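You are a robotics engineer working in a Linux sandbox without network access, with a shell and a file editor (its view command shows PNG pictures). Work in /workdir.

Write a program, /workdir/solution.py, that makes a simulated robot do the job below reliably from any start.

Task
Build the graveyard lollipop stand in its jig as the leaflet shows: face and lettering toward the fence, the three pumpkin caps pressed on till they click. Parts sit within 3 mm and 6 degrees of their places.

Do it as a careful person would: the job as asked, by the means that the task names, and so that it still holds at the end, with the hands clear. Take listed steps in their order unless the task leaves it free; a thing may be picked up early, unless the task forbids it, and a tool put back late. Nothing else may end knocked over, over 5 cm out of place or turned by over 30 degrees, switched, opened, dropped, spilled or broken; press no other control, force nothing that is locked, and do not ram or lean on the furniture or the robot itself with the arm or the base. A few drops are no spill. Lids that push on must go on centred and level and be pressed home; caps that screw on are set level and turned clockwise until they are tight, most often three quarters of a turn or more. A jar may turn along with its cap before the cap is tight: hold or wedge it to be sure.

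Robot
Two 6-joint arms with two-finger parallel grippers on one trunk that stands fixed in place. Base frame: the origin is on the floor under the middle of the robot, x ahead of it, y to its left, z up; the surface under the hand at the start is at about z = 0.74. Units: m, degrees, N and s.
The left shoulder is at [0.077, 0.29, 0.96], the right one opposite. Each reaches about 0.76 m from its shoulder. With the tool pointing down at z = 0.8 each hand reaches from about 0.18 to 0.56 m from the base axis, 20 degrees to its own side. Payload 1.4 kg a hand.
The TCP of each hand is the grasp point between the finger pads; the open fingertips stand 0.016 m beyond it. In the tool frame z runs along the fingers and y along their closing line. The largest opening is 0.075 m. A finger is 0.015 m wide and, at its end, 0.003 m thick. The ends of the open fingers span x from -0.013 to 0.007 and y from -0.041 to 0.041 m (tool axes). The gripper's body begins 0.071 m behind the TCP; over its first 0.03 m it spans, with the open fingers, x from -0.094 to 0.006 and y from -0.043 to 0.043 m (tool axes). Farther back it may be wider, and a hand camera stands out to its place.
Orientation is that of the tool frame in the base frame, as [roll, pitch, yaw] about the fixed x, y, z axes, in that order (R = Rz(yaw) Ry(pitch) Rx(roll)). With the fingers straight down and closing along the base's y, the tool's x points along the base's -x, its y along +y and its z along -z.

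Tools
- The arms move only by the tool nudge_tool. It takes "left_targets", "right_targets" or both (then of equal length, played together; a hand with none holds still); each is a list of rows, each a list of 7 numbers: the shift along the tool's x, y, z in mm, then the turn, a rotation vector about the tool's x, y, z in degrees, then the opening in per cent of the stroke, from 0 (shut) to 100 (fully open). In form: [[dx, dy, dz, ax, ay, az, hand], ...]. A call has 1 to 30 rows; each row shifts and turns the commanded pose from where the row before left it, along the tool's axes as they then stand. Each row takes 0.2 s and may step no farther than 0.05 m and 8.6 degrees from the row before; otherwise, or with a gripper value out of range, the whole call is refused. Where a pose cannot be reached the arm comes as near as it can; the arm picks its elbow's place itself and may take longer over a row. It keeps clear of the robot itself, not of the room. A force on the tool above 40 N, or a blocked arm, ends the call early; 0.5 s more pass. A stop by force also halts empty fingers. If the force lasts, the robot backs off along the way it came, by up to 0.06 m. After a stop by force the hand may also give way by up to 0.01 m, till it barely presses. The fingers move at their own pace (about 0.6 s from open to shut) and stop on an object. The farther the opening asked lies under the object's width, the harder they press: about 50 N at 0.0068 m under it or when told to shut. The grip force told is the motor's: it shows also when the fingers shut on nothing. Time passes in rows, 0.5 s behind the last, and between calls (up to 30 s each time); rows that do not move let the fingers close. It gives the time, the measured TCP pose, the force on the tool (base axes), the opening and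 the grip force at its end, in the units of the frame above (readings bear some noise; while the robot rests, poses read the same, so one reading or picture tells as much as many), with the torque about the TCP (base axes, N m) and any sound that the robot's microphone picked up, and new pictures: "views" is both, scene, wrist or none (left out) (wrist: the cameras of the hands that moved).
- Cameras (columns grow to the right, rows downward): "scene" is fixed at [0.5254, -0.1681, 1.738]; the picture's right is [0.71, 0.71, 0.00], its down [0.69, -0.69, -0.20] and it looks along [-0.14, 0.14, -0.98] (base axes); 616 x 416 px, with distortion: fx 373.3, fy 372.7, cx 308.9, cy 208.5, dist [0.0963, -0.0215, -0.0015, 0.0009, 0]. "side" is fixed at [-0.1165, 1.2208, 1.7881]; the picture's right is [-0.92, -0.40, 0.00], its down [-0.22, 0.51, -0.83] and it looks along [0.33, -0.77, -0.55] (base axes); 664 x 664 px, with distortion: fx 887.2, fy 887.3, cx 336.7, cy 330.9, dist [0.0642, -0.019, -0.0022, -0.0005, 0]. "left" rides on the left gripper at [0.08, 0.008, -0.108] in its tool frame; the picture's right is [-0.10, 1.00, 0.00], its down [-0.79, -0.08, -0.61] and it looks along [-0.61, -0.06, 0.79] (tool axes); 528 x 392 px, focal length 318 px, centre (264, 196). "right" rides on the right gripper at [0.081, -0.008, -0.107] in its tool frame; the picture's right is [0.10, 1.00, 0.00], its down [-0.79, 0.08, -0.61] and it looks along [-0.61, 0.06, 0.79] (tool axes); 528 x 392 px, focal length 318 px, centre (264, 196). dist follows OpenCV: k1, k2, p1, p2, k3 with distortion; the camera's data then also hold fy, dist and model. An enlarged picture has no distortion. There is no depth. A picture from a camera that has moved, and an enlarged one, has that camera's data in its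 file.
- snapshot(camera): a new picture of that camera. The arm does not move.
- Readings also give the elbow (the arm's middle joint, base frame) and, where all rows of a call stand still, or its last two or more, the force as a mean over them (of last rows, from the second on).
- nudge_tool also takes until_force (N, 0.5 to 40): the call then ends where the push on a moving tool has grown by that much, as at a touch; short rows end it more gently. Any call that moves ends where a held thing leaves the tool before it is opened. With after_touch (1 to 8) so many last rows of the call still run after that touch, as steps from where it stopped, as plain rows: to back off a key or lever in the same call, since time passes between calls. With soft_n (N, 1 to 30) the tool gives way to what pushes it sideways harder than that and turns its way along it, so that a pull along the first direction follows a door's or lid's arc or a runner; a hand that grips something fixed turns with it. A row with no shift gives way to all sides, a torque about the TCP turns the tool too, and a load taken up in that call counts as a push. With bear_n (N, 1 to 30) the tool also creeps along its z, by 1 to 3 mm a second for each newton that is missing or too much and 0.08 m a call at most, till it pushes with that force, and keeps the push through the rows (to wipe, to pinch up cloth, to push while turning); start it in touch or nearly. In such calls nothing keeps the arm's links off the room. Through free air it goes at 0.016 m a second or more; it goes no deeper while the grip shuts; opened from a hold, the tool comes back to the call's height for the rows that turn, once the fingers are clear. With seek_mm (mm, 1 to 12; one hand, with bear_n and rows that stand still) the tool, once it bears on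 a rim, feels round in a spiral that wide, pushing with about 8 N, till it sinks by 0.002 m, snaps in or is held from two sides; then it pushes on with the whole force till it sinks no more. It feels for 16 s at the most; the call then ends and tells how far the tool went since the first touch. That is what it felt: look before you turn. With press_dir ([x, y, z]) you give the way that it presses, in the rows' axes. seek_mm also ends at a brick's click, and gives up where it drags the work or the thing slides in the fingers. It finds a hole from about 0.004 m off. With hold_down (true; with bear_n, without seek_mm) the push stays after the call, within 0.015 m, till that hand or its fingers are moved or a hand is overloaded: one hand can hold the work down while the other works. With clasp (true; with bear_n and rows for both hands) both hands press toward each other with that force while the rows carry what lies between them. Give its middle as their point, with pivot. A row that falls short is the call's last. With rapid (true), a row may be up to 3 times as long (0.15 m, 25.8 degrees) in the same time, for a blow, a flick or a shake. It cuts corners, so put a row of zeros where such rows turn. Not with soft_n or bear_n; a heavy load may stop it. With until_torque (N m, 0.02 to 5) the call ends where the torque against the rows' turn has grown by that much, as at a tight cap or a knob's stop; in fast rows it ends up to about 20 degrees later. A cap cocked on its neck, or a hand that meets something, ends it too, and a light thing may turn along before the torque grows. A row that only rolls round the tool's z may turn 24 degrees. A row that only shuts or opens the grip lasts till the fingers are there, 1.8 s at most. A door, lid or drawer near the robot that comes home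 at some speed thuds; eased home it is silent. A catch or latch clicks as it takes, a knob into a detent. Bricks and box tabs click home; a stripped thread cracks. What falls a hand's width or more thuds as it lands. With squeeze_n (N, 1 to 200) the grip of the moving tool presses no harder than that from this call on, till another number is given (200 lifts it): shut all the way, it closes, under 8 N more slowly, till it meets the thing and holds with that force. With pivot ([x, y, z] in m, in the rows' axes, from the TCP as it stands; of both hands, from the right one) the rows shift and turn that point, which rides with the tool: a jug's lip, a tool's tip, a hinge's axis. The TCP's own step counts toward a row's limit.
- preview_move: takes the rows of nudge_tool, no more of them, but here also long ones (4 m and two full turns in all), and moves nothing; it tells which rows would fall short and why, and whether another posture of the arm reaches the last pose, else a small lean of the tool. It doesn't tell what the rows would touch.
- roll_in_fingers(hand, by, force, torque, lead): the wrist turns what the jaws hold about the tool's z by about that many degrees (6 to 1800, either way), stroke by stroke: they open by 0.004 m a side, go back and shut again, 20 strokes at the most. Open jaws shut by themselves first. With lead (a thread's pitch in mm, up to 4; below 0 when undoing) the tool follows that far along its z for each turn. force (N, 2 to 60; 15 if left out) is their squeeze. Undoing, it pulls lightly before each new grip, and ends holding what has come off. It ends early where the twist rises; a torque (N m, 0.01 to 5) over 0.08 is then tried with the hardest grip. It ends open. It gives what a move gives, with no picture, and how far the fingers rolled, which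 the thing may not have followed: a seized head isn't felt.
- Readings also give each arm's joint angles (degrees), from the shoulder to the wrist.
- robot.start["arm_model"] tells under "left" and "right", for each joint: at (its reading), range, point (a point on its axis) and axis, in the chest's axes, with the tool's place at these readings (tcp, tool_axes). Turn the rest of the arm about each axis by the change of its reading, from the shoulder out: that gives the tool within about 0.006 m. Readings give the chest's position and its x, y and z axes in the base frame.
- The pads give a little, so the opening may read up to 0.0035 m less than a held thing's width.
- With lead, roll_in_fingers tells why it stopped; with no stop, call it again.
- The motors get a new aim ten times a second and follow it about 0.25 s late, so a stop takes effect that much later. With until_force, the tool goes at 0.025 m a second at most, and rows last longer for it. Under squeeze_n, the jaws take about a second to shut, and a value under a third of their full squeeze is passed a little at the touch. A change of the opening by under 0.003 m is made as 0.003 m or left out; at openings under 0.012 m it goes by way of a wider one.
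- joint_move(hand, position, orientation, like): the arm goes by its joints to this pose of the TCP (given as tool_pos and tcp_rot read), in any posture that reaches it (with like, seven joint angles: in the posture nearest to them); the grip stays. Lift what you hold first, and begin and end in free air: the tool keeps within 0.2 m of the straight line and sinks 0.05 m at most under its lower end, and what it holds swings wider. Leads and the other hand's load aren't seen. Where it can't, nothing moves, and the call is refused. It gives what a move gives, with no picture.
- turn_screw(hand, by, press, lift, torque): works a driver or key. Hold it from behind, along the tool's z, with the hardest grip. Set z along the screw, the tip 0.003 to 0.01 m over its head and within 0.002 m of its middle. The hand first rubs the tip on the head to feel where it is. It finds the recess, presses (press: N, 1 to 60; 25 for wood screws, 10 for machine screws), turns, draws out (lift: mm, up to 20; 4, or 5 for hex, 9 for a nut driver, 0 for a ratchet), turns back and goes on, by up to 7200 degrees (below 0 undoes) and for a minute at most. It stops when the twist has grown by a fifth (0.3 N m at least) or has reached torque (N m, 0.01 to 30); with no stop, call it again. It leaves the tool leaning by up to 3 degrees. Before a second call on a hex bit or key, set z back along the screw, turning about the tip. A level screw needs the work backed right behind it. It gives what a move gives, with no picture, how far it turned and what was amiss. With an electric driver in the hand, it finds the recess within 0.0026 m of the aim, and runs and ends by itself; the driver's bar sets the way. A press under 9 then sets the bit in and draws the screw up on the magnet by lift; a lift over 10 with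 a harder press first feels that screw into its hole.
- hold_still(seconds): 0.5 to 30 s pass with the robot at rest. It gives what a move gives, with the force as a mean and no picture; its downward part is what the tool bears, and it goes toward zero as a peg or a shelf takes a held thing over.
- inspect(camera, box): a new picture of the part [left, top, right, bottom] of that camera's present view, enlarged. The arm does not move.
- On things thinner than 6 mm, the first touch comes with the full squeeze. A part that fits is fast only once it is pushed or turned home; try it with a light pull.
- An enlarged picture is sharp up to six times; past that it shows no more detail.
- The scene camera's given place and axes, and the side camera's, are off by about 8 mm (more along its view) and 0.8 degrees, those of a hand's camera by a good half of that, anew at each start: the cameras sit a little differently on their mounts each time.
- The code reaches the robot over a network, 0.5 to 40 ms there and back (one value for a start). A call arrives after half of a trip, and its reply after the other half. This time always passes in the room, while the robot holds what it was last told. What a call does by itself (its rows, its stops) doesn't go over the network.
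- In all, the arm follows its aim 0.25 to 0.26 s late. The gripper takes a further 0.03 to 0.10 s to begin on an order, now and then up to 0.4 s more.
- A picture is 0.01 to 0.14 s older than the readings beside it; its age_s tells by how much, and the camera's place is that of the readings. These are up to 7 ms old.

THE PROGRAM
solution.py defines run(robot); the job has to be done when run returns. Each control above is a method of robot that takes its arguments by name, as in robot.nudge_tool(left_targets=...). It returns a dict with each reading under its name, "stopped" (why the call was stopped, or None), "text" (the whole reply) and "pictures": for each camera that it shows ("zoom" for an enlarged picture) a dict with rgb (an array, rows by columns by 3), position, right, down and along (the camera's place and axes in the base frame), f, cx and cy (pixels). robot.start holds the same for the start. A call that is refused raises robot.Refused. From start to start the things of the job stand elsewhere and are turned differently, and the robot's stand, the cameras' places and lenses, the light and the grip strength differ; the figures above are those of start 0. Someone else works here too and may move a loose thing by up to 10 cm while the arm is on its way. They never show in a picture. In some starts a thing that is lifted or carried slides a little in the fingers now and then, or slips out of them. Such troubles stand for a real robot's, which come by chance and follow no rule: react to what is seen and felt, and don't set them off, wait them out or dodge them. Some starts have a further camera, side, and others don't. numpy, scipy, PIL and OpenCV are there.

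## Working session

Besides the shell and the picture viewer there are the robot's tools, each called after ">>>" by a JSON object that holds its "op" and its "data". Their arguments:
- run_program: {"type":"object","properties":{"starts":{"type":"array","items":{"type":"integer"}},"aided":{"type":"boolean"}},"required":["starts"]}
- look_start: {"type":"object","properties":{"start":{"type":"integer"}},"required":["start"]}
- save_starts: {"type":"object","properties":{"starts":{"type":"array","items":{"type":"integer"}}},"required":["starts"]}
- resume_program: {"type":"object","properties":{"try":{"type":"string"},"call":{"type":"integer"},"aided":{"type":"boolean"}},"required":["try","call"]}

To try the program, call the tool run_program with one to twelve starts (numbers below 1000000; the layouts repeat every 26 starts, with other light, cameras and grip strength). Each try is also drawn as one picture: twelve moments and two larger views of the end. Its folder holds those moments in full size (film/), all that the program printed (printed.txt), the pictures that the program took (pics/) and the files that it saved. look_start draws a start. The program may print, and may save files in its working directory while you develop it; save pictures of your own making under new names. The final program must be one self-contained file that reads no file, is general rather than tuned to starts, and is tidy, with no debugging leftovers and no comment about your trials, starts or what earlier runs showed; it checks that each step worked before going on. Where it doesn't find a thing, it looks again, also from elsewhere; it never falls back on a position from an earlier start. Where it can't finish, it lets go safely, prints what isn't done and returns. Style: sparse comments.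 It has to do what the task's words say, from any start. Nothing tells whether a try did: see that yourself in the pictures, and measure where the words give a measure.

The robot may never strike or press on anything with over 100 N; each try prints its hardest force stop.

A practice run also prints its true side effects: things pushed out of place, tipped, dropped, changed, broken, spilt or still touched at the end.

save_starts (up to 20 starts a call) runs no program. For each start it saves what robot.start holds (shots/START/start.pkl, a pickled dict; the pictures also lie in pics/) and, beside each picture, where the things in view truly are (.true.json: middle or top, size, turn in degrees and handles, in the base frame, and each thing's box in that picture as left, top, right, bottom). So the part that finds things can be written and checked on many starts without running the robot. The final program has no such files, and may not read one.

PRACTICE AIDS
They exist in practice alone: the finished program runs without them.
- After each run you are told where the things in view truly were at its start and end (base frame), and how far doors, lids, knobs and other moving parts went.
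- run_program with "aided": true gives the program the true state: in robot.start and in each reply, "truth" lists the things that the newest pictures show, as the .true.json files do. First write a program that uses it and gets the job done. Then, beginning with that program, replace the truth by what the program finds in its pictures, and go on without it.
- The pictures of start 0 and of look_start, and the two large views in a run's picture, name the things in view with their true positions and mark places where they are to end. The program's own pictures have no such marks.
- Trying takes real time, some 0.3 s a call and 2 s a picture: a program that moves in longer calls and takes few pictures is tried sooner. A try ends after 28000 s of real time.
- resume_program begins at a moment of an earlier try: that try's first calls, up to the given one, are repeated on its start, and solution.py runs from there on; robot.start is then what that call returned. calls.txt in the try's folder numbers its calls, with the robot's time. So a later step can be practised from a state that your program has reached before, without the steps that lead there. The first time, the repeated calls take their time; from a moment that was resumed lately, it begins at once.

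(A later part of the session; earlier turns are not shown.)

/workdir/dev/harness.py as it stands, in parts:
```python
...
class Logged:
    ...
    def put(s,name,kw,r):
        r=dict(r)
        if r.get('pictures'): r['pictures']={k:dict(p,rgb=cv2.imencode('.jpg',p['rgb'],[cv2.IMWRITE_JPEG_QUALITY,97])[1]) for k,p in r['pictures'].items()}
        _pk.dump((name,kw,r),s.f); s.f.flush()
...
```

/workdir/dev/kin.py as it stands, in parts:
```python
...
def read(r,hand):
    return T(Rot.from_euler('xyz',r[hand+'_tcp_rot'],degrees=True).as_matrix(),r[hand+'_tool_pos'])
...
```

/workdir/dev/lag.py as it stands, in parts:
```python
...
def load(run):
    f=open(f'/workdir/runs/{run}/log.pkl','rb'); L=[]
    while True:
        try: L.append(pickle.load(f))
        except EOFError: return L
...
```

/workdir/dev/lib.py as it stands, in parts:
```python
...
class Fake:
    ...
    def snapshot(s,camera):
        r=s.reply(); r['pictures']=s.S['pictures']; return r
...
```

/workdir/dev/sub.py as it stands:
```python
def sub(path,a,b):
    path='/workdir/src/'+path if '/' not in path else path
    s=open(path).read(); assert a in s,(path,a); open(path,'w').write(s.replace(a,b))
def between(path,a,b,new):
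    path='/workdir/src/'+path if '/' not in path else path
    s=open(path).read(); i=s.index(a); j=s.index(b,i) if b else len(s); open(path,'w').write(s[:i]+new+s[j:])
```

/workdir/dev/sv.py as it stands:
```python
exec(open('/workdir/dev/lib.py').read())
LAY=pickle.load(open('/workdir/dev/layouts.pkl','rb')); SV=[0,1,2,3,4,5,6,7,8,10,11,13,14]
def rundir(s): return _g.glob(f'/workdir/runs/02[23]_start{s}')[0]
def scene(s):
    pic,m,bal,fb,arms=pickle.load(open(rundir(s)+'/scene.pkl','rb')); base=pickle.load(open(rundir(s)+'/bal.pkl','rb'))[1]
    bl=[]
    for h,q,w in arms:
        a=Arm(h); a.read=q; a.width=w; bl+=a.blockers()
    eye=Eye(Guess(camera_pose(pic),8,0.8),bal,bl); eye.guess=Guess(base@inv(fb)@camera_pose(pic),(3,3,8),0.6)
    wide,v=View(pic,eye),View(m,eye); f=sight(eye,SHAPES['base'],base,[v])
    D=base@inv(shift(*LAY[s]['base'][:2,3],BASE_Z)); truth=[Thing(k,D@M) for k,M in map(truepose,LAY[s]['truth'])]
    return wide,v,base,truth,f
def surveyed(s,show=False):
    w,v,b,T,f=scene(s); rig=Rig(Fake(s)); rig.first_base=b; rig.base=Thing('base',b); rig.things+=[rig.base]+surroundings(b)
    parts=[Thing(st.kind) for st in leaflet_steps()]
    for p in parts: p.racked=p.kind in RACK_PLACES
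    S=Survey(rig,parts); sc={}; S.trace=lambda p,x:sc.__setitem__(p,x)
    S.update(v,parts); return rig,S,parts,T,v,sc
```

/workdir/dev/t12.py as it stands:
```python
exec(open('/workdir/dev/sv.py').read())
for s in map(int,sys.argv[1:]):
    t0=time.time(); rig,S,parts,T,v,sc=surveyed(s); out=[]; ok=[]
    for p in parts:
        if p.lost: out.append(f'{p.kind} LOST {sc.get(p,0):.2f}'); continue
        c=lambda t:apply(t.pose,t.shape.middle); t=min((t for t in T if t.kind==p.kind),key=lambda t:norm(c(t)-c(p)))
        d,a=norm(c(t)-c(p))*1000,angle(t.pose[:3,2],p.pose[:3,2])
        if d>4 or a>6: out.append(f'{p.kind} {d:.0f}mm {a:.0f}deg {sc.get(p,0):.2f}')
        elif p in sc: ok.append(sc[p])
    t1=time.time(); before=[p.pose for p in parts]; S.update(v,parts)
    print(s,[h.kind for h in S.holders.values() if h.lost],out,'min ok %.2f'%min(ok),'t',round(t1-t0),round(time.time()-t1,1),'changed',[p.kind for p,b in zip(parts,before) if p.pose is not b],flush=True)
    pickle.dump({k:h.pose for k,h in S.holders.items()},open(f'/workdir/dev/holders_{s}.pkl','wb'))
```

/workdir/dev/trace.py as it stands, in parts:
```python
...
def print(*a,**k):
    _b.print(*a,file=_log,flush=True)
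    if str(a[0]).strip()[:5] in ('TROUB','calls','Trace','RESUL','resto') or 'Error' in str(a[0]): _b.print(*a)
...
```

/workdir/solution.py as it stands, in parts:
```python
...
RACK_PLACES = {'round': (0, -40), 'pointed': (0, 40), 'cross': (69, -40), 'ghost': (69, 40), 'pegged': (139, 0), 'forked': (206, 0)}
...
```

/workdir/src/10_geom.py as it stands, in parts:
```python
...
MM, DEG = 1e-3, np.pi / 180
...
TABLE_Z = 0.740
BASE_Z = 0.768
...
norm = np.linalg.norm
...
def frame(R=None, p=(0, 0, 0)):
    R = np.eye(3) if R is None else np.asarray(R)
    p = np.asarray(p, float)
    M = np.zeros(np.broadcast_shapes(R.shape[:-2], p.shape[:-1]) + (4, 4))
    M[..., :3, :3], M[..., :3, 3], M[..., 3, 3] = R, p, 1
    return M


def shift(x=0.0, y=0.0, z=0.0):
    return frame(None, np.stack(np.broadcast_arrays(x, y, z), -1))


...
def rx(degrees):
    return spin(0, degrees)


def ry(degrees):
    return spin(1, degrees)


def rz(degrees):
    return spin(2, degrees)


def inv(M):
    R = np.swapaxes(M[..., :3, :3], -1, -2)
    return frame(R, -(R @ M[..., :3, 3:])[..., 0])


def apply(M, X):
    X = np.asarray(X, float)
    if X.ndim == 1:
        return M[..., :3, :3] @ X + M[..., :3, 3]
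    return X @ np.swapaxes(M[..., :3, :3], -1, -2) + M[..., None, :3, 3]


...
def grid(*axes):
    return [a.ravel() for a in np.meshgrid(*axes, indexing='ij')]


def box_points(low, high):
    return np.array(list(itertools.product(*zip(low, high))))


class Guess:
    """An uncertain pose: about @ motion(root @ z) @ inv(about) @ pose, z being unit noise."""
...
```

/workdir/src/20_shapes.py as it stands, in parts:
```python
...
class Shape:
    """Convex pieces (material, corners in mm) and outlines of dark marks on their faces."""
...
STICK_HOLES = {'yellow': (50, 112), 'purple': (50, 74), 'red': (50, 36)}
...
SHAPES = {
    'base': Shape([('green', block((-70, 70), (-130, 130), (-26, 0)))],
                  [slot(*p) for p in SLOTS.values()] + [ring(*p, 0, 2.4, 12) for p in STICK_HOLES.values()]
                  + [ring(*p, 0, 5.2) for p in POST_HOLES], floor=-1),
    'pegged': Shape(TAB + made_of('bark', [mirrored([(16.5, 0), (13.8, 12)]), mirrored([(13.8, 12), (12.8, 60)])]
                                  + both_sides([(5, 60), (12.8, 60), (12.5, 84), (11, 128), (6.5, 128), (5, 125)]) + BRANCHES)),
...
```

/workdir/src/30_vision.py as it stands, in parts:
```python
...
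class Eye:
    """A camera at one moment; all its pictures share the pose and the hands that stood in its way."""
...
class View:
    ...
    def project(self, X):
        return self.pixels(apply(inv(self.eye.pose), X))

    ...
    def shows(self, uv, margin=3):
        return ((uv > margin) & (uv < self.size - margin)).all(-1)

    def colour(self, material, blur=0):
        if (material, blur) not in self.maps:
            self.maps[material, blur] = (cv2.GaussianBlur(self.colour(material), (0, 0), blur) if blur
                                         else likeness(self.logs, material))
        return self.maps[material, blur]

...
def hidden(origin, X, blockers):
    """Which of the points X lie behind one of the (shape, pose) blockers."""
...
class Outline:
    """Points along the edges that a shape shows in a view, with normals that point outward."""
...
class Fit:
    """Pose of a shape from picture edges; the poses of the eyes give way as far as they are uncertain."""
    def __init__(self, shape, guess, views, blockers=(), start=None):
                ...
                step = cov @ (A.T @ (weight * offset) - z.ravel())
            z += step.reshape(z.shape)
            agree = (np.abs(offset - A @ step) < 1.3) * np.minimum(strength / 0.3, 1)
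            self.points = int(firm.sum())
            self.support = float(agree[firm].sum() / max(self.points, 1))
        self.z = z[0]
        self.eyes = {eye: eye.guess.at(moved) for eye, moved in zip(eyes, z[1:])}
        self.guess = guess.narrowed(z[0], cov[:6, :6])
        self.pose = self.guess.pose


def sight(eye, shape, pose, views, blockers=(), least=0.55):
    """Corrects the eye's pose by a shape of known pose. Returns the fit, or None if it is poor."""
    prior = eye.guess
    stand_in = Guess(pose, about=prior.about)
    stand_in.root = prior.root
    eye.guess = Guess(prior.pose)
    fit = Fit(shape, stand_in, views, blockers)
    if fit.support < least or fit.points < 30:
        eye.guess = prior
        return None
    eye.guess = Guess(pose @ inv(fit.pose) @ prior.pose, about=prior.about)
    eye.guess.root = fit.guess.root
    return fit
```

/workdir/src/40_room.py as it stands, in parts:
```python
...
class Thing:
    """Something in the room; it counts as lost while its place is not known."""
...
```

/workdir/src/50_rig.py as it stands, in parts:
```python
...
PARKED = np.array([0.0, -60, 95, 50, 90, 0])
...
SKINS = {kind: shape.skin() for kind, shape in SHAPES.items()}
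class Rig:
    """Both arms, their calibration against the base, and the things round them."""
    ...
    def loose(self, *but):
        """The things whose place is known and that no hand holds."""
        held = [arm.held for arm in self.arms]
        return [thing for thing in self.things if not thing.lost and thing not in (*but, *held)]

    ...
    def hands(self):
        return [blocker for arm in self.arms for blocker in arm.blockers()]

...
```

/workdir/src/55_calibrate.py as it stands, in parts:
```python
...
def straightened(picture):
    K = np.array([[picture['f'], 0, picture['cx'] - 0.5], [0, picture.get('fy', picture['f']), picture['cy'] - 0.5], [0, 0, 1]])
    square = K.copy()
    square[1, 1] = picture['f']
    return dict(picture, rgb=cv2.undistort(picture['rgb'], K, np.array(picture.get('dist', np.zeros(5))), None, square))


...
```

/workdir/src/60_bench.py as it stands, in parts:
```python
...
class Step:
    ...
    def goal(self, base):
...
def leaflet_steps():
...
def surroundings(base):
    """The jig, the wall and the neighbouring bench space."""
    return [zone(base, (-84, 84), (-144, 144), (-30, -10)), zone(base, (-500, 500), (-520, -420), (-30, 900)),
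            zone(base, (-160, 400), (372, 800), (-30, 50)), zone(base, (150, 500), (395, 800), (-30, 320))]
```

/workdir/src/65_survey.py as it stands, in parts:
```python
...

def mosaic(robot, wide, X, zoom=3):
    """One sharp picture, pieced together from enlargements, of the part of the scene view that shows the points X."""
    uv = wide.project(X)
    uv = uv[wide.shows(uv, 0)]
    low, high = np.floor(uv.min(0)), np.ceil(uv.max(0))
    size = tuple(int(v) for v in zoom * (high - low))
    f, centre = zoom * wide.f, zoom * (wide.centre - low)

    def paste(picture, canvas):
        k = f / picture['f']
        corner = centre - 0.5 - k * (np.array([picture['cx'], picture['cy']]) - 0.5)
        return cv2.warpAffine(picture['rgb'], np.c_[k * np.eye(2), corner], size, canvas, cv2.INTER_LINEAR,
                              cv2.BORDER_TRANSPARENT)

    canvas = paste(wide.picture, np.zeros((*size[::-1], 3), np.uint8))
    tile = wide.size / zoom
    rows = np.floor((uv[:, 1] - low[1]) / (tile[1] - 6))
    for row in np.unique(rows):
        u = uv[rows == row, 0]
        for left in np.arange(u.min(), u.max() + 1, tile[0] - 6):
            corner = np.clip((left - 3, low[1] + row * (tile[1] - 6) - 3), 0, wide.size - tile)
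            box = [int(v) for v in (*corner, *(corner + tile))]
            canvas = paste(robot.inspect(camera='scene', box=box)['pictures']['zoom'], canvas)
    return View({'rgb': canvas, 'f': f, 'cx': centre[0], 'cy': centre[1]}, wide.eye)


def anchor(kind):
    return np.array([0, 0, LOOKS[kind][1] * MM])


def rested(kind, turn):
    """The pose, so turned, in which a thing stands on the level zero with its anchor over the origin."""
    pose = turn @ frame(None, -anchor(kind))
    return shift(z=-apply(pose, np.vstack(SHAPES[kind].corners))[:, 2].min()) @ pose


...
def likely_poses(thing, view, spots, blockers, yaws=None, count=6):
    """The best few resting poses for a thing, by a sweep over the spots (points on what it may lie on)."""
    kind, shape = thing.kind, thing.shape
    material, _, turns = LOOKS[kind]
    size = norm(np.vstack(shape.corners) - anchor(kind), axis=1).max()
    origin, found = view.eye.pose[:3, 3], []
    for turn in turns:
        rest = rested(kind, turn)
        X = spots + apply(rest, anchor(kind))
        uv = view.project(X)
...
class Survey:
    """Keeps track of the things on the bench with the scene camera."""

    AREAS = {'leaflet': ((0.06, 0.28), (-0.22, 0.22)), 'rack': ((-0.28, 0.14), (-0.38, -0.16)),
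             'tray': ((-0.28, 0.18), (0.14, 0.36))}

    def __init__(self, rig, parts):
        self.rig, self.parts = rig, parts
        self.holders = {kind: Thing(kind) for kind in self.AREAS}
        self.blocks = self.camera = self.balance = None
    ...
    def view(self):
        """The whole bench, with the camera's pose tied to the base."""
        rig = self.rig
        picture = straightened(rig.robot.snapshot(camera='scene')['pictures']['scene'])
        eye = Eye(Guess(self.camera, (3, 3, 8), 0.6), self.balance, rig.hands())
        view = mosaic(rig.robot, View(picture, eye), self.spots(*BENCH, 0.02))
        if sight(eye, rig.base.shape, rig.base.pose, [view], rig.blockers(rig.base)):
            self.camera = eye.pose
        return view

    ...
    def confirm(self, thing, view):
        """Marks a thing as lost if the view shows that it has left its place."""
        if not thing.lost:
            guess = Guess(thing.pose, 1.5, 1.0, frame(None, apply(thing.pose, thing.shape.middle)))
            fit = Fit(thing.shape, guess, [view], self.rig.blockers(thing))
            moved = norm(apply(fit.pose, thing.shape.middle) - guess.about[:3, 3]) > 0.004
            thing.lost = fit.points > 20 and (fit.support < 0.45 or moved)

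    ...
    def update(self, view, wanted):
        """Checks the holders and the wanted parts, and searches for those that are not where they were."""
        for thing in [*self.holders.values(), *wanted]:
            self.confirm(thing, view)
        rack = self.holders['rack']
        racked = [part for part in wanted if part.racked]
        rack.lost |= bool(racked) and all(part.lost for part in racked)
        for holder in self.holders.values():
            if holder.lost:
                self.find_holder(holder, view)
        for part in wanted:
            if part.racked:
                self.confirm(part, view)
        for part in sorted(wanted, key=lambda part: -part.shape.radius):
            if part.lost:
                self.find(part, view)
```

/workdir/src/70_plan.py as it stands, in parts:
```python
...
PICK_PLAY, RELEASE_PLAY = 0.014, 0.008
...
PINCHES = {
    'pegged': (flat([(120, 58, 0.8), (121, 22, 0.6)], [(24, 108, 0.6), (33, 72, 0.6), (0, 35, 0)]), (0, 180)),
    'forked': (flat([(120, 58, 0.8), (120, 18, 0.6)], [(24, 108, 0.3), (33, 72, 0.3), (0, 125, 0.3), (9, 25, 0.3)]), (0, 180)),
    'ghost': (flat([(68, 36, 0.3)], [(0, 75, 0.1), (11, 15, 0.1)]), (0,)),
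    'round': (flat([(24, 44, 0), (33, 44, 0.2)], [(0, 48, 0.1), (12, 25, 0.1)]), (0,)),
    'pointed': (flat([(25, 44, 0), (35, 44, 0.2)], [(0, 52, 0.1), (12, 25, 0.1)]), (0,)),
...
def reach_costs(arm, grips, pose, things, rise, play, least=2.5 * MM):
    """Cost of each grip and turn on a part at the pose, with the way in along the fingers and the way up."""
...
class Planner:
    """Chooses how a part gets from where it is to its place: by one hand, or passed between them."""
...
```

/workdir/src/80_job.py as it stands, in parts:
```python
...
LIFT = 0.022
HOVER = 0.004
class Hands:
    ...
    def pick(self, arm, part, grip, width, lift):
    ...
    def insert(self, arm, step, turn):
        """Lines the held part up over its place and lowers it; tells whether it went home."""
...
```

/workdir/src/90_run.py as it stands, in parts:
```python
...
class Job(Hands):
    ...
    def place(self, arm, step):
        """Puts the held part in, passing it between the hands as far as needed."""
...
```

View /tmp/m0.png

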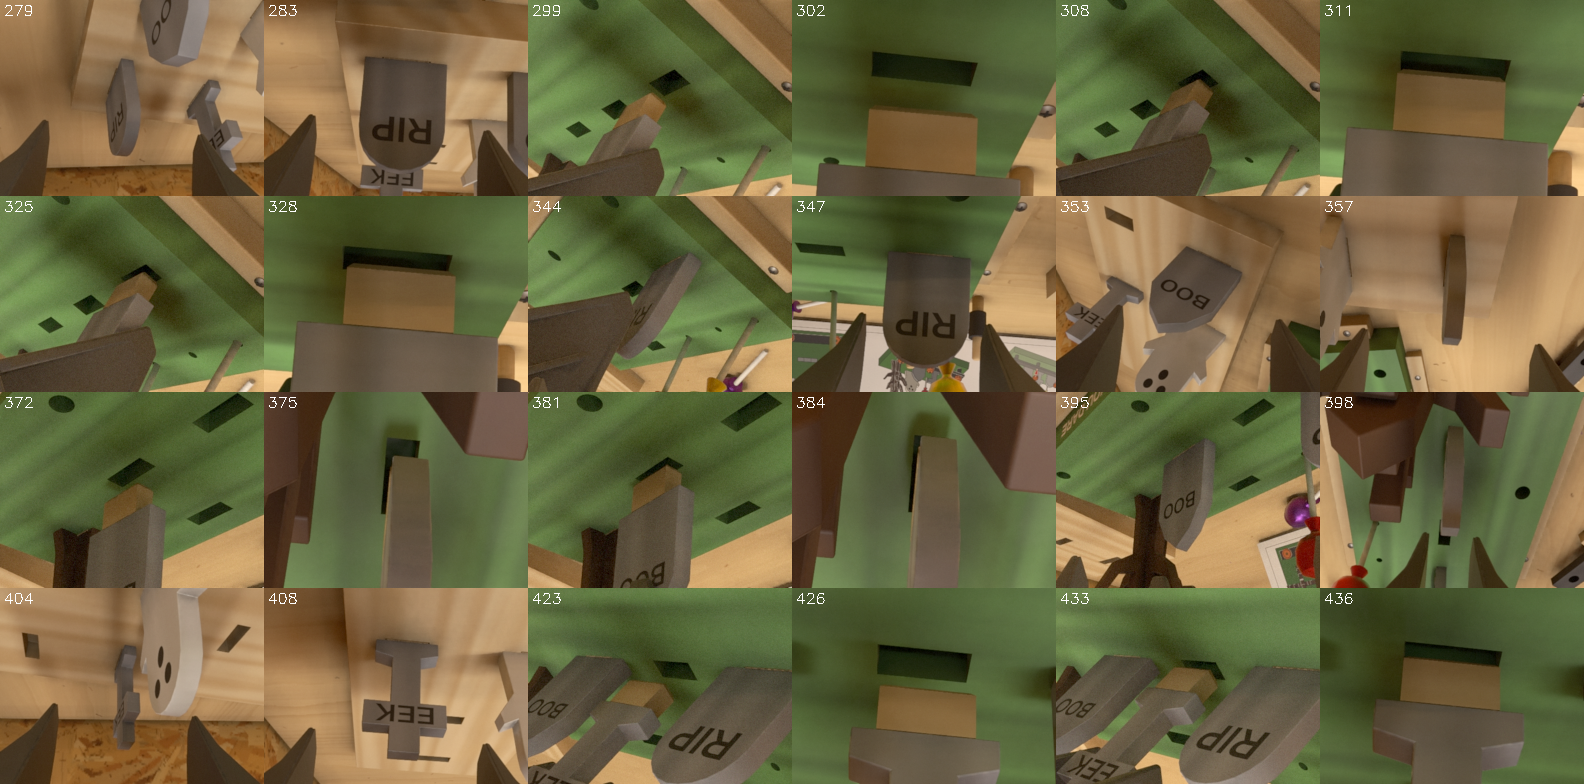

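```bash
cd /workdir && cat > /tmp/new.py <<'E'
# ------------------------------------------------------------------ survey

BENCH = (-0.37, 0.24), (-0.42, 0.37)
UPRIGHT, ON_BACK, ON_FRONT = np.eye(4), ry(90), ry(-90)

# Per kind: its most telling material, how high that sits on it (mm), and the ways in which it comes to rest.
LOOKS = {
    'pegged': ('bark', 35, [UPRIGHT, ON_BACK]), 'forked': ('bark', 90, [UPRIGHT, ON_BACK]),
    'ghost': ('white', 40, [UPRIGHT, ON_BACK, ON_FRONT]), 'cross': ('stone', 49, [UPRIGHT, ON_BACK]),
    'round': ('stone', 30, [UPRIGHT, ON_BACK]), 'pointed': ('stone', 30, [UPRIGHT, ON_BACK]),
    'post': ('black', 11, [UPRIGHT, ON_BACK]), 'rail': ('black', 4.5, [UPRIGHT, ON_BACK]),
    'cap': ('orange', 9, [UPRIGHT, ON_BACK, ry(145)]), 'leaflet': ('paper', 20, [ry(28.7)]),
    'rack': ('pine', 0, [UPRIGHT]), 'tray': ('pine', 0, [UPRIGHT]),
    **{colour: (colour, 90, [ry(83)]) for colour in STICK_HOLES},
}


MOSAIC

def anchor(kind):
    return np.array([0, 0, LOOKS[kind][1] * MM])


def rested(kind, turn):
    """The pose, so turned, in which a thing stands on the level zero with its anchor over the origin."""
    pose = turn @ frame(None, -anchor(kind))
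    return shift(z=-apply(pose, np.vstack(SHAPES[kind].corners))[:, 2].min()) @ pose


def ground_level(X, supports, inset=0.0):
    """Height of the bench, or of the flat-topped things on it, under the points."""
    level = np.full(X.shape[:-1], TABLE_Z)
    for thing in supports:
        over = (np.abs(apply(inv(thing.pose), X)[..., :2]) < thing.shape.high[:2] - inset).all(-1)
        level[over] = np.maximum(level[over], thing.pose[2, 3])
    return level


def draped(kind, pose, supports):
    """A lying pose, tilted onto whatever it would cut through."""
    a, b = grid(np.arange(-40, 41, 4), np.arange(-40, 41, 4))
    about = frame(None, apply(pose, anchor(kind)))
    poses = about @ rx(a) @ ry(b) @ inv(about) @ pose
    X = apply(poses, SKINS[kind][::2])
    lift = (ground_level(X, supports, 0.002) - X[..., 2]).max(1)
    if pose[2, 2] > 0.7 or lift[len(a) // 2] < 0.003:
        return pose
    k = (lift + 0.1 * MM * np.hypot(a, b)).argmin()
    return shift(z=lift[k]) @ poses[k]


def likely_poses(thing, view, spots, blockers, turns, yaws=None, count=6):
    """The best few resting poses for a thing, by a sweep over the spots (points on what it may lie on)."""
    kind, shape, material = thing.kind, thing.shape, LOOKS[thing.kind][0]
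    size = norm(np.vstack(shape.corners) - anchor(kind), axis=1).max()
    origin, found = view.eye.pose[:3, 3], []
    for turn in turns:
        rest = rested(kind, turn)
        X = spots + apply(rest, anchor(kind))
        uv = view.project(X)
        ij = np.clip(uv, 0, view.size - 1).astype(int)
        fitting = view.colour(material, 2)[ij[:, 1], ij[:, 0]] * view.shows(uv)
        keep = np.argsort(-fitting)[:6000]
        keep = keep[fitting[keep] > (0.25 if material != 'pine' else -1)]
        keep = keep[~hidden(origin, X[keep], [*blockers, *view.eye.blockers])]
        cells = np.floor(spots[keep, :2] / 0.16) @ (1, 100)
        period = 360 / len(PINCHES[kind][1]) if kind in PINCHES and turn is UPRIGHT else 360
        for cell in np.unique(cells):
            at = spots[keep[cells == cell]]
            middle = at[norm(at - at.mean(0), axis=1).argmin()]
            blur = (3 if size < 0.04 else 6) * max(1, round(view.f * MM / norm(middle - origin)))
            for yaw in np.arange(0, period, max(5, 0.008 / size / DEG)) if yaws is None else yaws:
                outline = Outline(shape, frame(None, middle) @ rz(yaw) @ rest, view, (), 60, 300)
                if len(outline):
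                    poses = frame(None, at) @ rz(yaw) @ rest
                    score = outline.score(poses, blur) / len(outline)
                    found += [(score[k], poses[k]) for k in np.argsort(-score)[:4]]
    best = []
    for _, pose in sorted(found, key=lambda entry: -entry[0])[:400]:
        corners = apply(pose, box_points(shape.low, shape.high))
        if all(norm(corners - other, axis=1).max() > 0.008 + size / 5 for _, other in best):
            best.append((pose, corners))
    return [pose for pose, _ in best[:count]]


def best_fit(thing, poses, views, blockers, mm=(3, 3, 1), degrees=(1.5, 1.5, 3)):
    """The fit, begun at one of the poses, that agrees best with the views; None if there is no fair one."""
    fits = [Fit(thing.shape, Guess(pose, mm, degrees, frame(None, apply(pose, anchor(thing.kind)))), views, blockers)
            for pose in poses]
    return max((fit for fit in fits if fit.support > 0.5 and fit.points > 20), key=lambda fit: fit.merit, default=None)


class Survey:
    """Keeps track of the things on the bench with the scene camera."""

    AREAS = {'leaflet': ((0.06, 0.28), (-0.22, 0.22)), 'rack': ((-0.28, 0.14), (-0.38, -0.16)),
             'tray': ((-0.28, 0.18), (0.14, 0.36))}

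    def __init__(self, rig, parts, camera, balance):
        self.rig, self.parts, self.camera, self.balance = rig, parts, camera, balance
        self.holders = {kind: Thing(kind) for kind in self.AREAS}
        self.blocks = Thing('blocks')
        self.phantoms = []
        for part in parts:
            part.racked = part.kind in RACK_PLACES
        rig.things += [*self.holders.values(), self.blocks, *parts]

    def view(self):
        """The whole bench, with the camera's pose tied to the base."""
        rig = self.rig
        picture = straightened(rig.robot.snapshot(camera='scene')['pictures']['scene'])
        eye = Eye(Guess(self.camera, (3, 3, 8), 0.6), self.balance, rig.hands())
        view = mosaic(rig.robot, View(picture, eye), self.spots(*BENCH, 0.02))
        if sight(eye, rig.base.shape, rig.base.pose, [view], rig.blockers(rig.base)):
            self.camera = eye.pose
        return view

    def supports(self):
        return [thing for thing in self.rig.loose() if thing.kind in ('base', 'rack', 'tray')]

    def spots(self, xs, ys, step, supports=()):
        """A grid, given in the base's frame, on the bench and the supports."""
        x, y = grid(np.arange(*xs, step), np.arange(*ys, step))
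        X = apply(self.rig.base.pose, np.c_[x, y, 0 * x])
        return np.c_[X[:, :2], ground_level(X, supports)]

    def confirm(self, thing, view):
        """Marks a thing as lost if the view shows that it has left its place."""
        if not thing.lost:
            guess = Guess(thing.pose, 1.5, 1.0, frame(None, apply(thing.pose, thing.shape.middle)))
            fit = Fit(thing.shape, guess, [view], self.rig.blockers(thing))
            moved = norm(apply(fit.pose, thing.shape.middle) - guess.about[:3, 3]) > 0.005
            thing.lost = fit.points > 20 and (fit.support < 0.4 or moved)

    def find_holder(self, holder, view):
        racked = [part for part in self.parts if part.racked and holder.kind == 'rack']
        pieces = [(material, apply(pose, corners) / MM)
                  for shape, pose in [(holder.shape, np.eye(4))] + [(part.shape, RACK_PLACES[part.kind]) for part in racked]
                  for material, corners in zip(shape.materials, shape.corners)]
        loaded = Thing(holder.kind, shape=Shape(pieces, floor=-1)) if racked else holder
        blockers = self.rig.blockers(holder, *racked)
        poses = likely_poses(loaded, view, self.spots(*self.AREAS[holder.kind], 0.006), blockers, LOOKS[holder.kind][2],
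                             np.arange(-36, 37, 3), 4)
        fit = best_fit(loaded, poses, [view], blockers, (3, 3, 0.5), (0.3, 0.3, 3))
        if fit:
            holder.put(fit.pose)
            for part in racked:
                part.put(fit.pose @ RACK_PLACES[part.kind])
        elif holder.pose is not None:
            holder.lost = False

    def find(self, part, view):
        """Searches a view for a part."""
        spots, turns = self.spots(*BENCH, 0.003, self.supports()), LOOKS[part.kind][2]
        blocked = part.kind == 'rail' and not part.handled
        if blocked:
            spots[:, 2] = TABLE_Z - self.blocks.shape.low[2]
        blockers = self.rig.blockers(self.blocks)
        poses = likely_poses(part, view, spots, blockers, turns[:1] if part.kind in ('cap', 'rail') else turns)
        poses = [draped(part.kind, pose, self.supports()) for pose in poses
                 if all(kind != part.kind or norm(apply(pose, anchor(kind)) - at) > 0.01 for kind, at in self.phantoms)]
        fit = best_fit(part, poses, [view], blockers)
        self.trace(part, fit)
        if fit and fit.merit > 0.42:
            part.put(fit.pose)
            part.racked = False
            if blocked:
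                self.blocks.put(fit.pose)

    def trace(self, *what):
        pass

    def update(self, view, wanted):
        """Checks the holders and the wanted parts, and searches for those that are not where they were."""
        for thing in [*self.holders.values(), *wanted]:
            self.confirm(thing, view)
        racked = [part for part in wanted if part.racked]
        self.holders['rack'].lost |= bool(racked) and all(part.lost for part in racked)
        for holder in self.holders.values():
            if holder.lost:
                self.find_holder(holder, view)
                for part in racked:
                    self.confirm(part, view)
        for part in sorted(wanted, key=lambda part: -part.shape.radius):
            if part.lost:
                self.find(part, view)


E
python3 - <<'E'
import sys; sys.path.insert(0,'dev')
from sub import *
s=open('src/65_survey.py').read(); m=s[s.index('def mosaic'):s.index('def anchor')]
open('src/65_survey.py','w').write(open('/tmp/new.py').read().replace('MOSAIC\n\n',m))
sub('30_vision.py','''        self.pose = self.guess.pose
''','''        self.pose = self.guess.pose
        self.seen = shape, views, blockers

    def seen_by(self, view):
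        """The pose as it appears to the view's eye."""
        return view.eye.pose @ inv(self.eyes[view.eye]) @ self.pose

    @functools.cached_property
    def merit(self):
        """The support, weighted by how well edges and colours agree."""
        shape, views, blockers = self.seen
        outlines = [Outline(shape, self.seen_by(view), view, blockers) for view in views]
        total = sum(o.score(self.seen_by(o.view)[None], 1.5)[0] for o in outlines if len(o))
        return self.support * total / (sum(map(len, outlines)) + 10)
''')
sub('dev/sv.py','''    for p in parts: p.racked=p.kind in RACK_PLACES
    S=Survey(rig,parts); sc={}; S.trace=lambda p,x:sc.__setitem__(p,x)''','''    S=Survey(rig,parts,v.eye.pose,v.eye.balance); sc={}; S.trace=lambda p,x:sc.__setitem__(p,x.merit if x else 0)''')
E
sed -i 's#^    pickle.dump.*#    pickle.dump([(t.kind,t.pose) for t in [*S.holders.values(),S.blocks]],open(f"/workdir/dev/holders_{s}.pkl","wb"))#' dev/t12.py
export OMP_NUM_THREADS=1 OPENBLAS_NUM_THREADS=1; python3 dev/t12.py 0 1 2 3 4 5 6 > /tmp/o1 2>&1 & python3 dev/t12.py 7 8 10 11 13 14 > /tmp/o2 2>&1; wait; cat /tmp/o1 /tmp/o2
cat > dev/t9.py <<'E'
exec(open('/workdir/dev/sv.py').read())
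def world(s):
    b=pickle.load(open(rundir(s)+'/bal.pkl','rb'))[1]; D=b@inv(shift(*LAY[s]['base'][:2,3],BASE_Z))
    rig=Rig(Fake(s)); rig.first_base=b; rig.base=Thing('base',b); rig.things+=[rig.base]+surroundings(b)
    rig.things+=[Thing(k,p) for k,p in pickle.load(open(f'/workdir/dev/holders_{s}.pkl','rb'))]
    parts=[Thing(k,D@M) for k,M in map(truepose,LAY[s]['truth'])]; rig.things+=parts
    for a in rig.arms: a.read=PARKED.copy()
    return rig,parts
if __name__=='__main__':
  for s in map(int,sys.argv[1:]):
    t0=time.time(); rig,parts=world(s); steps=leaflet_steps(); out=[]
    for st in steps:
        spare=[p for p in parts if p.kind==st.kind and p not in [x.part for x in steps]]
        plans=[(Planner(rig,p,st.goal(rig.base.pose),st.rise+2*HOVER),p) for p in spare]; plans=[(pl.pick(LIFT),p,pl) for pl,p in plans]
        good=[x for x in plans if x[0]]
        if good:
            (c,arm,g,w),p,pl=min(good,key=lambda x:x[0][0]); out.append(f'{st.kind[:3]} {arm.hand[0]}{c:.1f}')
        else:
            _,p,pl=plans[0]; pk=min(reach_costs(a,pl.grips,p.pose,pl.things,LIFT,PICK_PLAY).min() for a in rig.arms)
            out.append(f'**{st.kind} pick {pk:.1f} place {min(v.min() for v in pl.placing.values()):.1f}**')
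        st.part=p; p.pose=st.goal(rig.base.pose)
    print(s,' '.join(out),round(time.time()-t0),flush=True)
E
python3 dev/t9.py 0 1 2 3 4 5 6 > /tmp/o1 2>&1 & python3 dev/t9.py 7 8 10 11 13 14 > /tmp/o2 2>&1; wait; cat /tmp/o1 /tmp/o2
```

```text
0 [] [] min ok 0.58 t 10 0.9 changed []
1 [] [] min ok 0.60 t 12 0.9 changed []
2 [] [] min ok 0.66 t 10 0.8 changed []
3 [] [] min ok 0.61 t 11 0.9 changed []
4 [] ['red 1mm 8deg 1.01'] min ok 0.66 t 10 0.9 changed []
5 [] [] min ok 0.65 t 12 0.8 changed []
6 [] [] min ok 0.51 t 11 0.8 changed []
7 [] [] min ok 0.62 t 10 0.9 changed []
8 [] [] min ok 0.66 t 9 0.8 changed []
10 [] ['ghost 323mm 0deg 0.85'] min ok 0.62 t 16 0.8 changed []
11 [] ['red 3mm 42deg 1.05'] min ok 0.66 t 10 0.9 changed []
13 [] ['purple 4mm 6deg 1.00'] min ok 0.71 t 11 0.9 changed []
14 [] [] min ok 0.51 t 11 0.8 changed []
0 peg r1.9 for r4.6 yel l5.4 **purple pick inf place 0.8** red r4.4 **ghost pick 0.0 place 3.3** rou r0.7 poi r0.7 cro r1.3 pos r1.6 pos l1.9 pos l2.7 rai r1.9 cap r4.3 cap l4.0 cap l3.6 16
1 peg r1.8 for r3.8 yel l3.0 pur l4.8 red l3.7 gho r0.7 rou r1.6 poi r0.4 cro r0.6 pos r1.5 pos r2.9 **post pick inf place 1.1** rai r1.9 cap r4.0 cap l4.0 cap l3.9 12
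2 peg r0.3 for r6.2 **yellow pick inf place 0.6** pur r5.9 red r4.1 **ghost pick 0.0 place inf** rou r0.4 poi r0.9 cro r1.3 pos l1.8 pos l1.6 pos l2.0 rai r1.9 cap r3.7 cap l3.9 cap l3.9 10
3 peg r0.6 for r4.9 yel r4.9 pur l4.2 red l6.3 **ghost pick 0.0 place inf** rou r0.4 poi r0.6 cro r1.3 pos r1.5 pos l1.8 pos l3.0 rai r2.0 cap r3.8 cap l4.0 cap l4.0 10
4 peg r2.4 for r5.9 yel r2.8 **purple pick inf place 1.9** red r4.9 **ghost pick 0.0 place inf** rou r0.5 poi r1.7 cro r1.3 pos r1.5 pos r1.5 **post pick inf place 1.1** rai r2.0 cap r3.8 cap l3.9 cap l4.1 11
5 peg r2.3 for r5.9 yel r2.8 **purple pick inf place 1.5** red r4.3 **ghost pick 0.0 place inf** rou r0.5 poi r1.0 cro r1.3 pos r1.5 pos r1.6 pos l1.6 rai l2.0 cap r3.7 cap l4.0 cap l3.8 14
6 peg r0.5 for r5.8 yel l7.7 pur l5.0 red l4.9 **ghost pick 0.0 place inf** rou r0.8 poi l1.3 cro r1.3 pos r1.5 pos l2.0 **post pick 2.0 place 1.1** rai l2.0 cap r3.6 cap l3.9 cap l3.7 13
7 peg r2.4 for r5.5 yel l8.4 pur l9.1 red r4.3 **ghost pick 0.0 place inf** rou r0.6 poi r1.3 cro r1.3 pos r1.5 pos l2.0 pos l2.7 rai r2.0 cap r4.3 cap l4.2 cap l4.1 14
8 peg r2.4 for r6.1 yel l2.7 **purple pick inf place 1.9** **red pick inf place 2.3** **ghost pick 0.0 place inf** rou r2.3 poi r1.2 cro r1.4 pos r1.5 pos r1.5 pos l1.6 rai l2.3 cap r3.8 cap l4.0 cap l4.1 11
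10 peg r2.1 for r5.7 yel r4.9 pur l3.8 red r8.5 **ghost pick 0.0 place inf** rou r0.8 poi r0.9 cro r1.3 pos r1.5 pos l2.1 **post pick inf place 1.1** rai r1.9 cap r4.0 cap l4.0 cap l4.1 11
11 peg r1.9 for r5.9 yel l5.0 pur r5.7 red l4.7 gho r1.3 rou r0.6 poi r0.4 cro r1.3 pos r1.5 pos l1.6 pos l1.6 rai r1.9 cap r3.8 cap l4.1 cap l3.8 13
13 peg r2.4 for r6.2 yel l2.7 **purple pick inf place 1.9** red r4.1 **ghost pick 0.0 place inf** rou r0.8 poi r1.4 cro r1.3 pos r1.5 pos r1.5 pos l2.1 rai r2.1 cap r3.9 cap l3.9 cap l4.1 8
14 peg r2.4 for r6.0 yel l2.8 pur l5.4 red r4.4 **ghost pick 0.0 place inf** rou r7.7 poi r0.7 cro r1.4 pos r1.5 pos r1.5 pos l4.6 rai r2.0 cap l4.4 cap l4.0 cap l4.3 12
```

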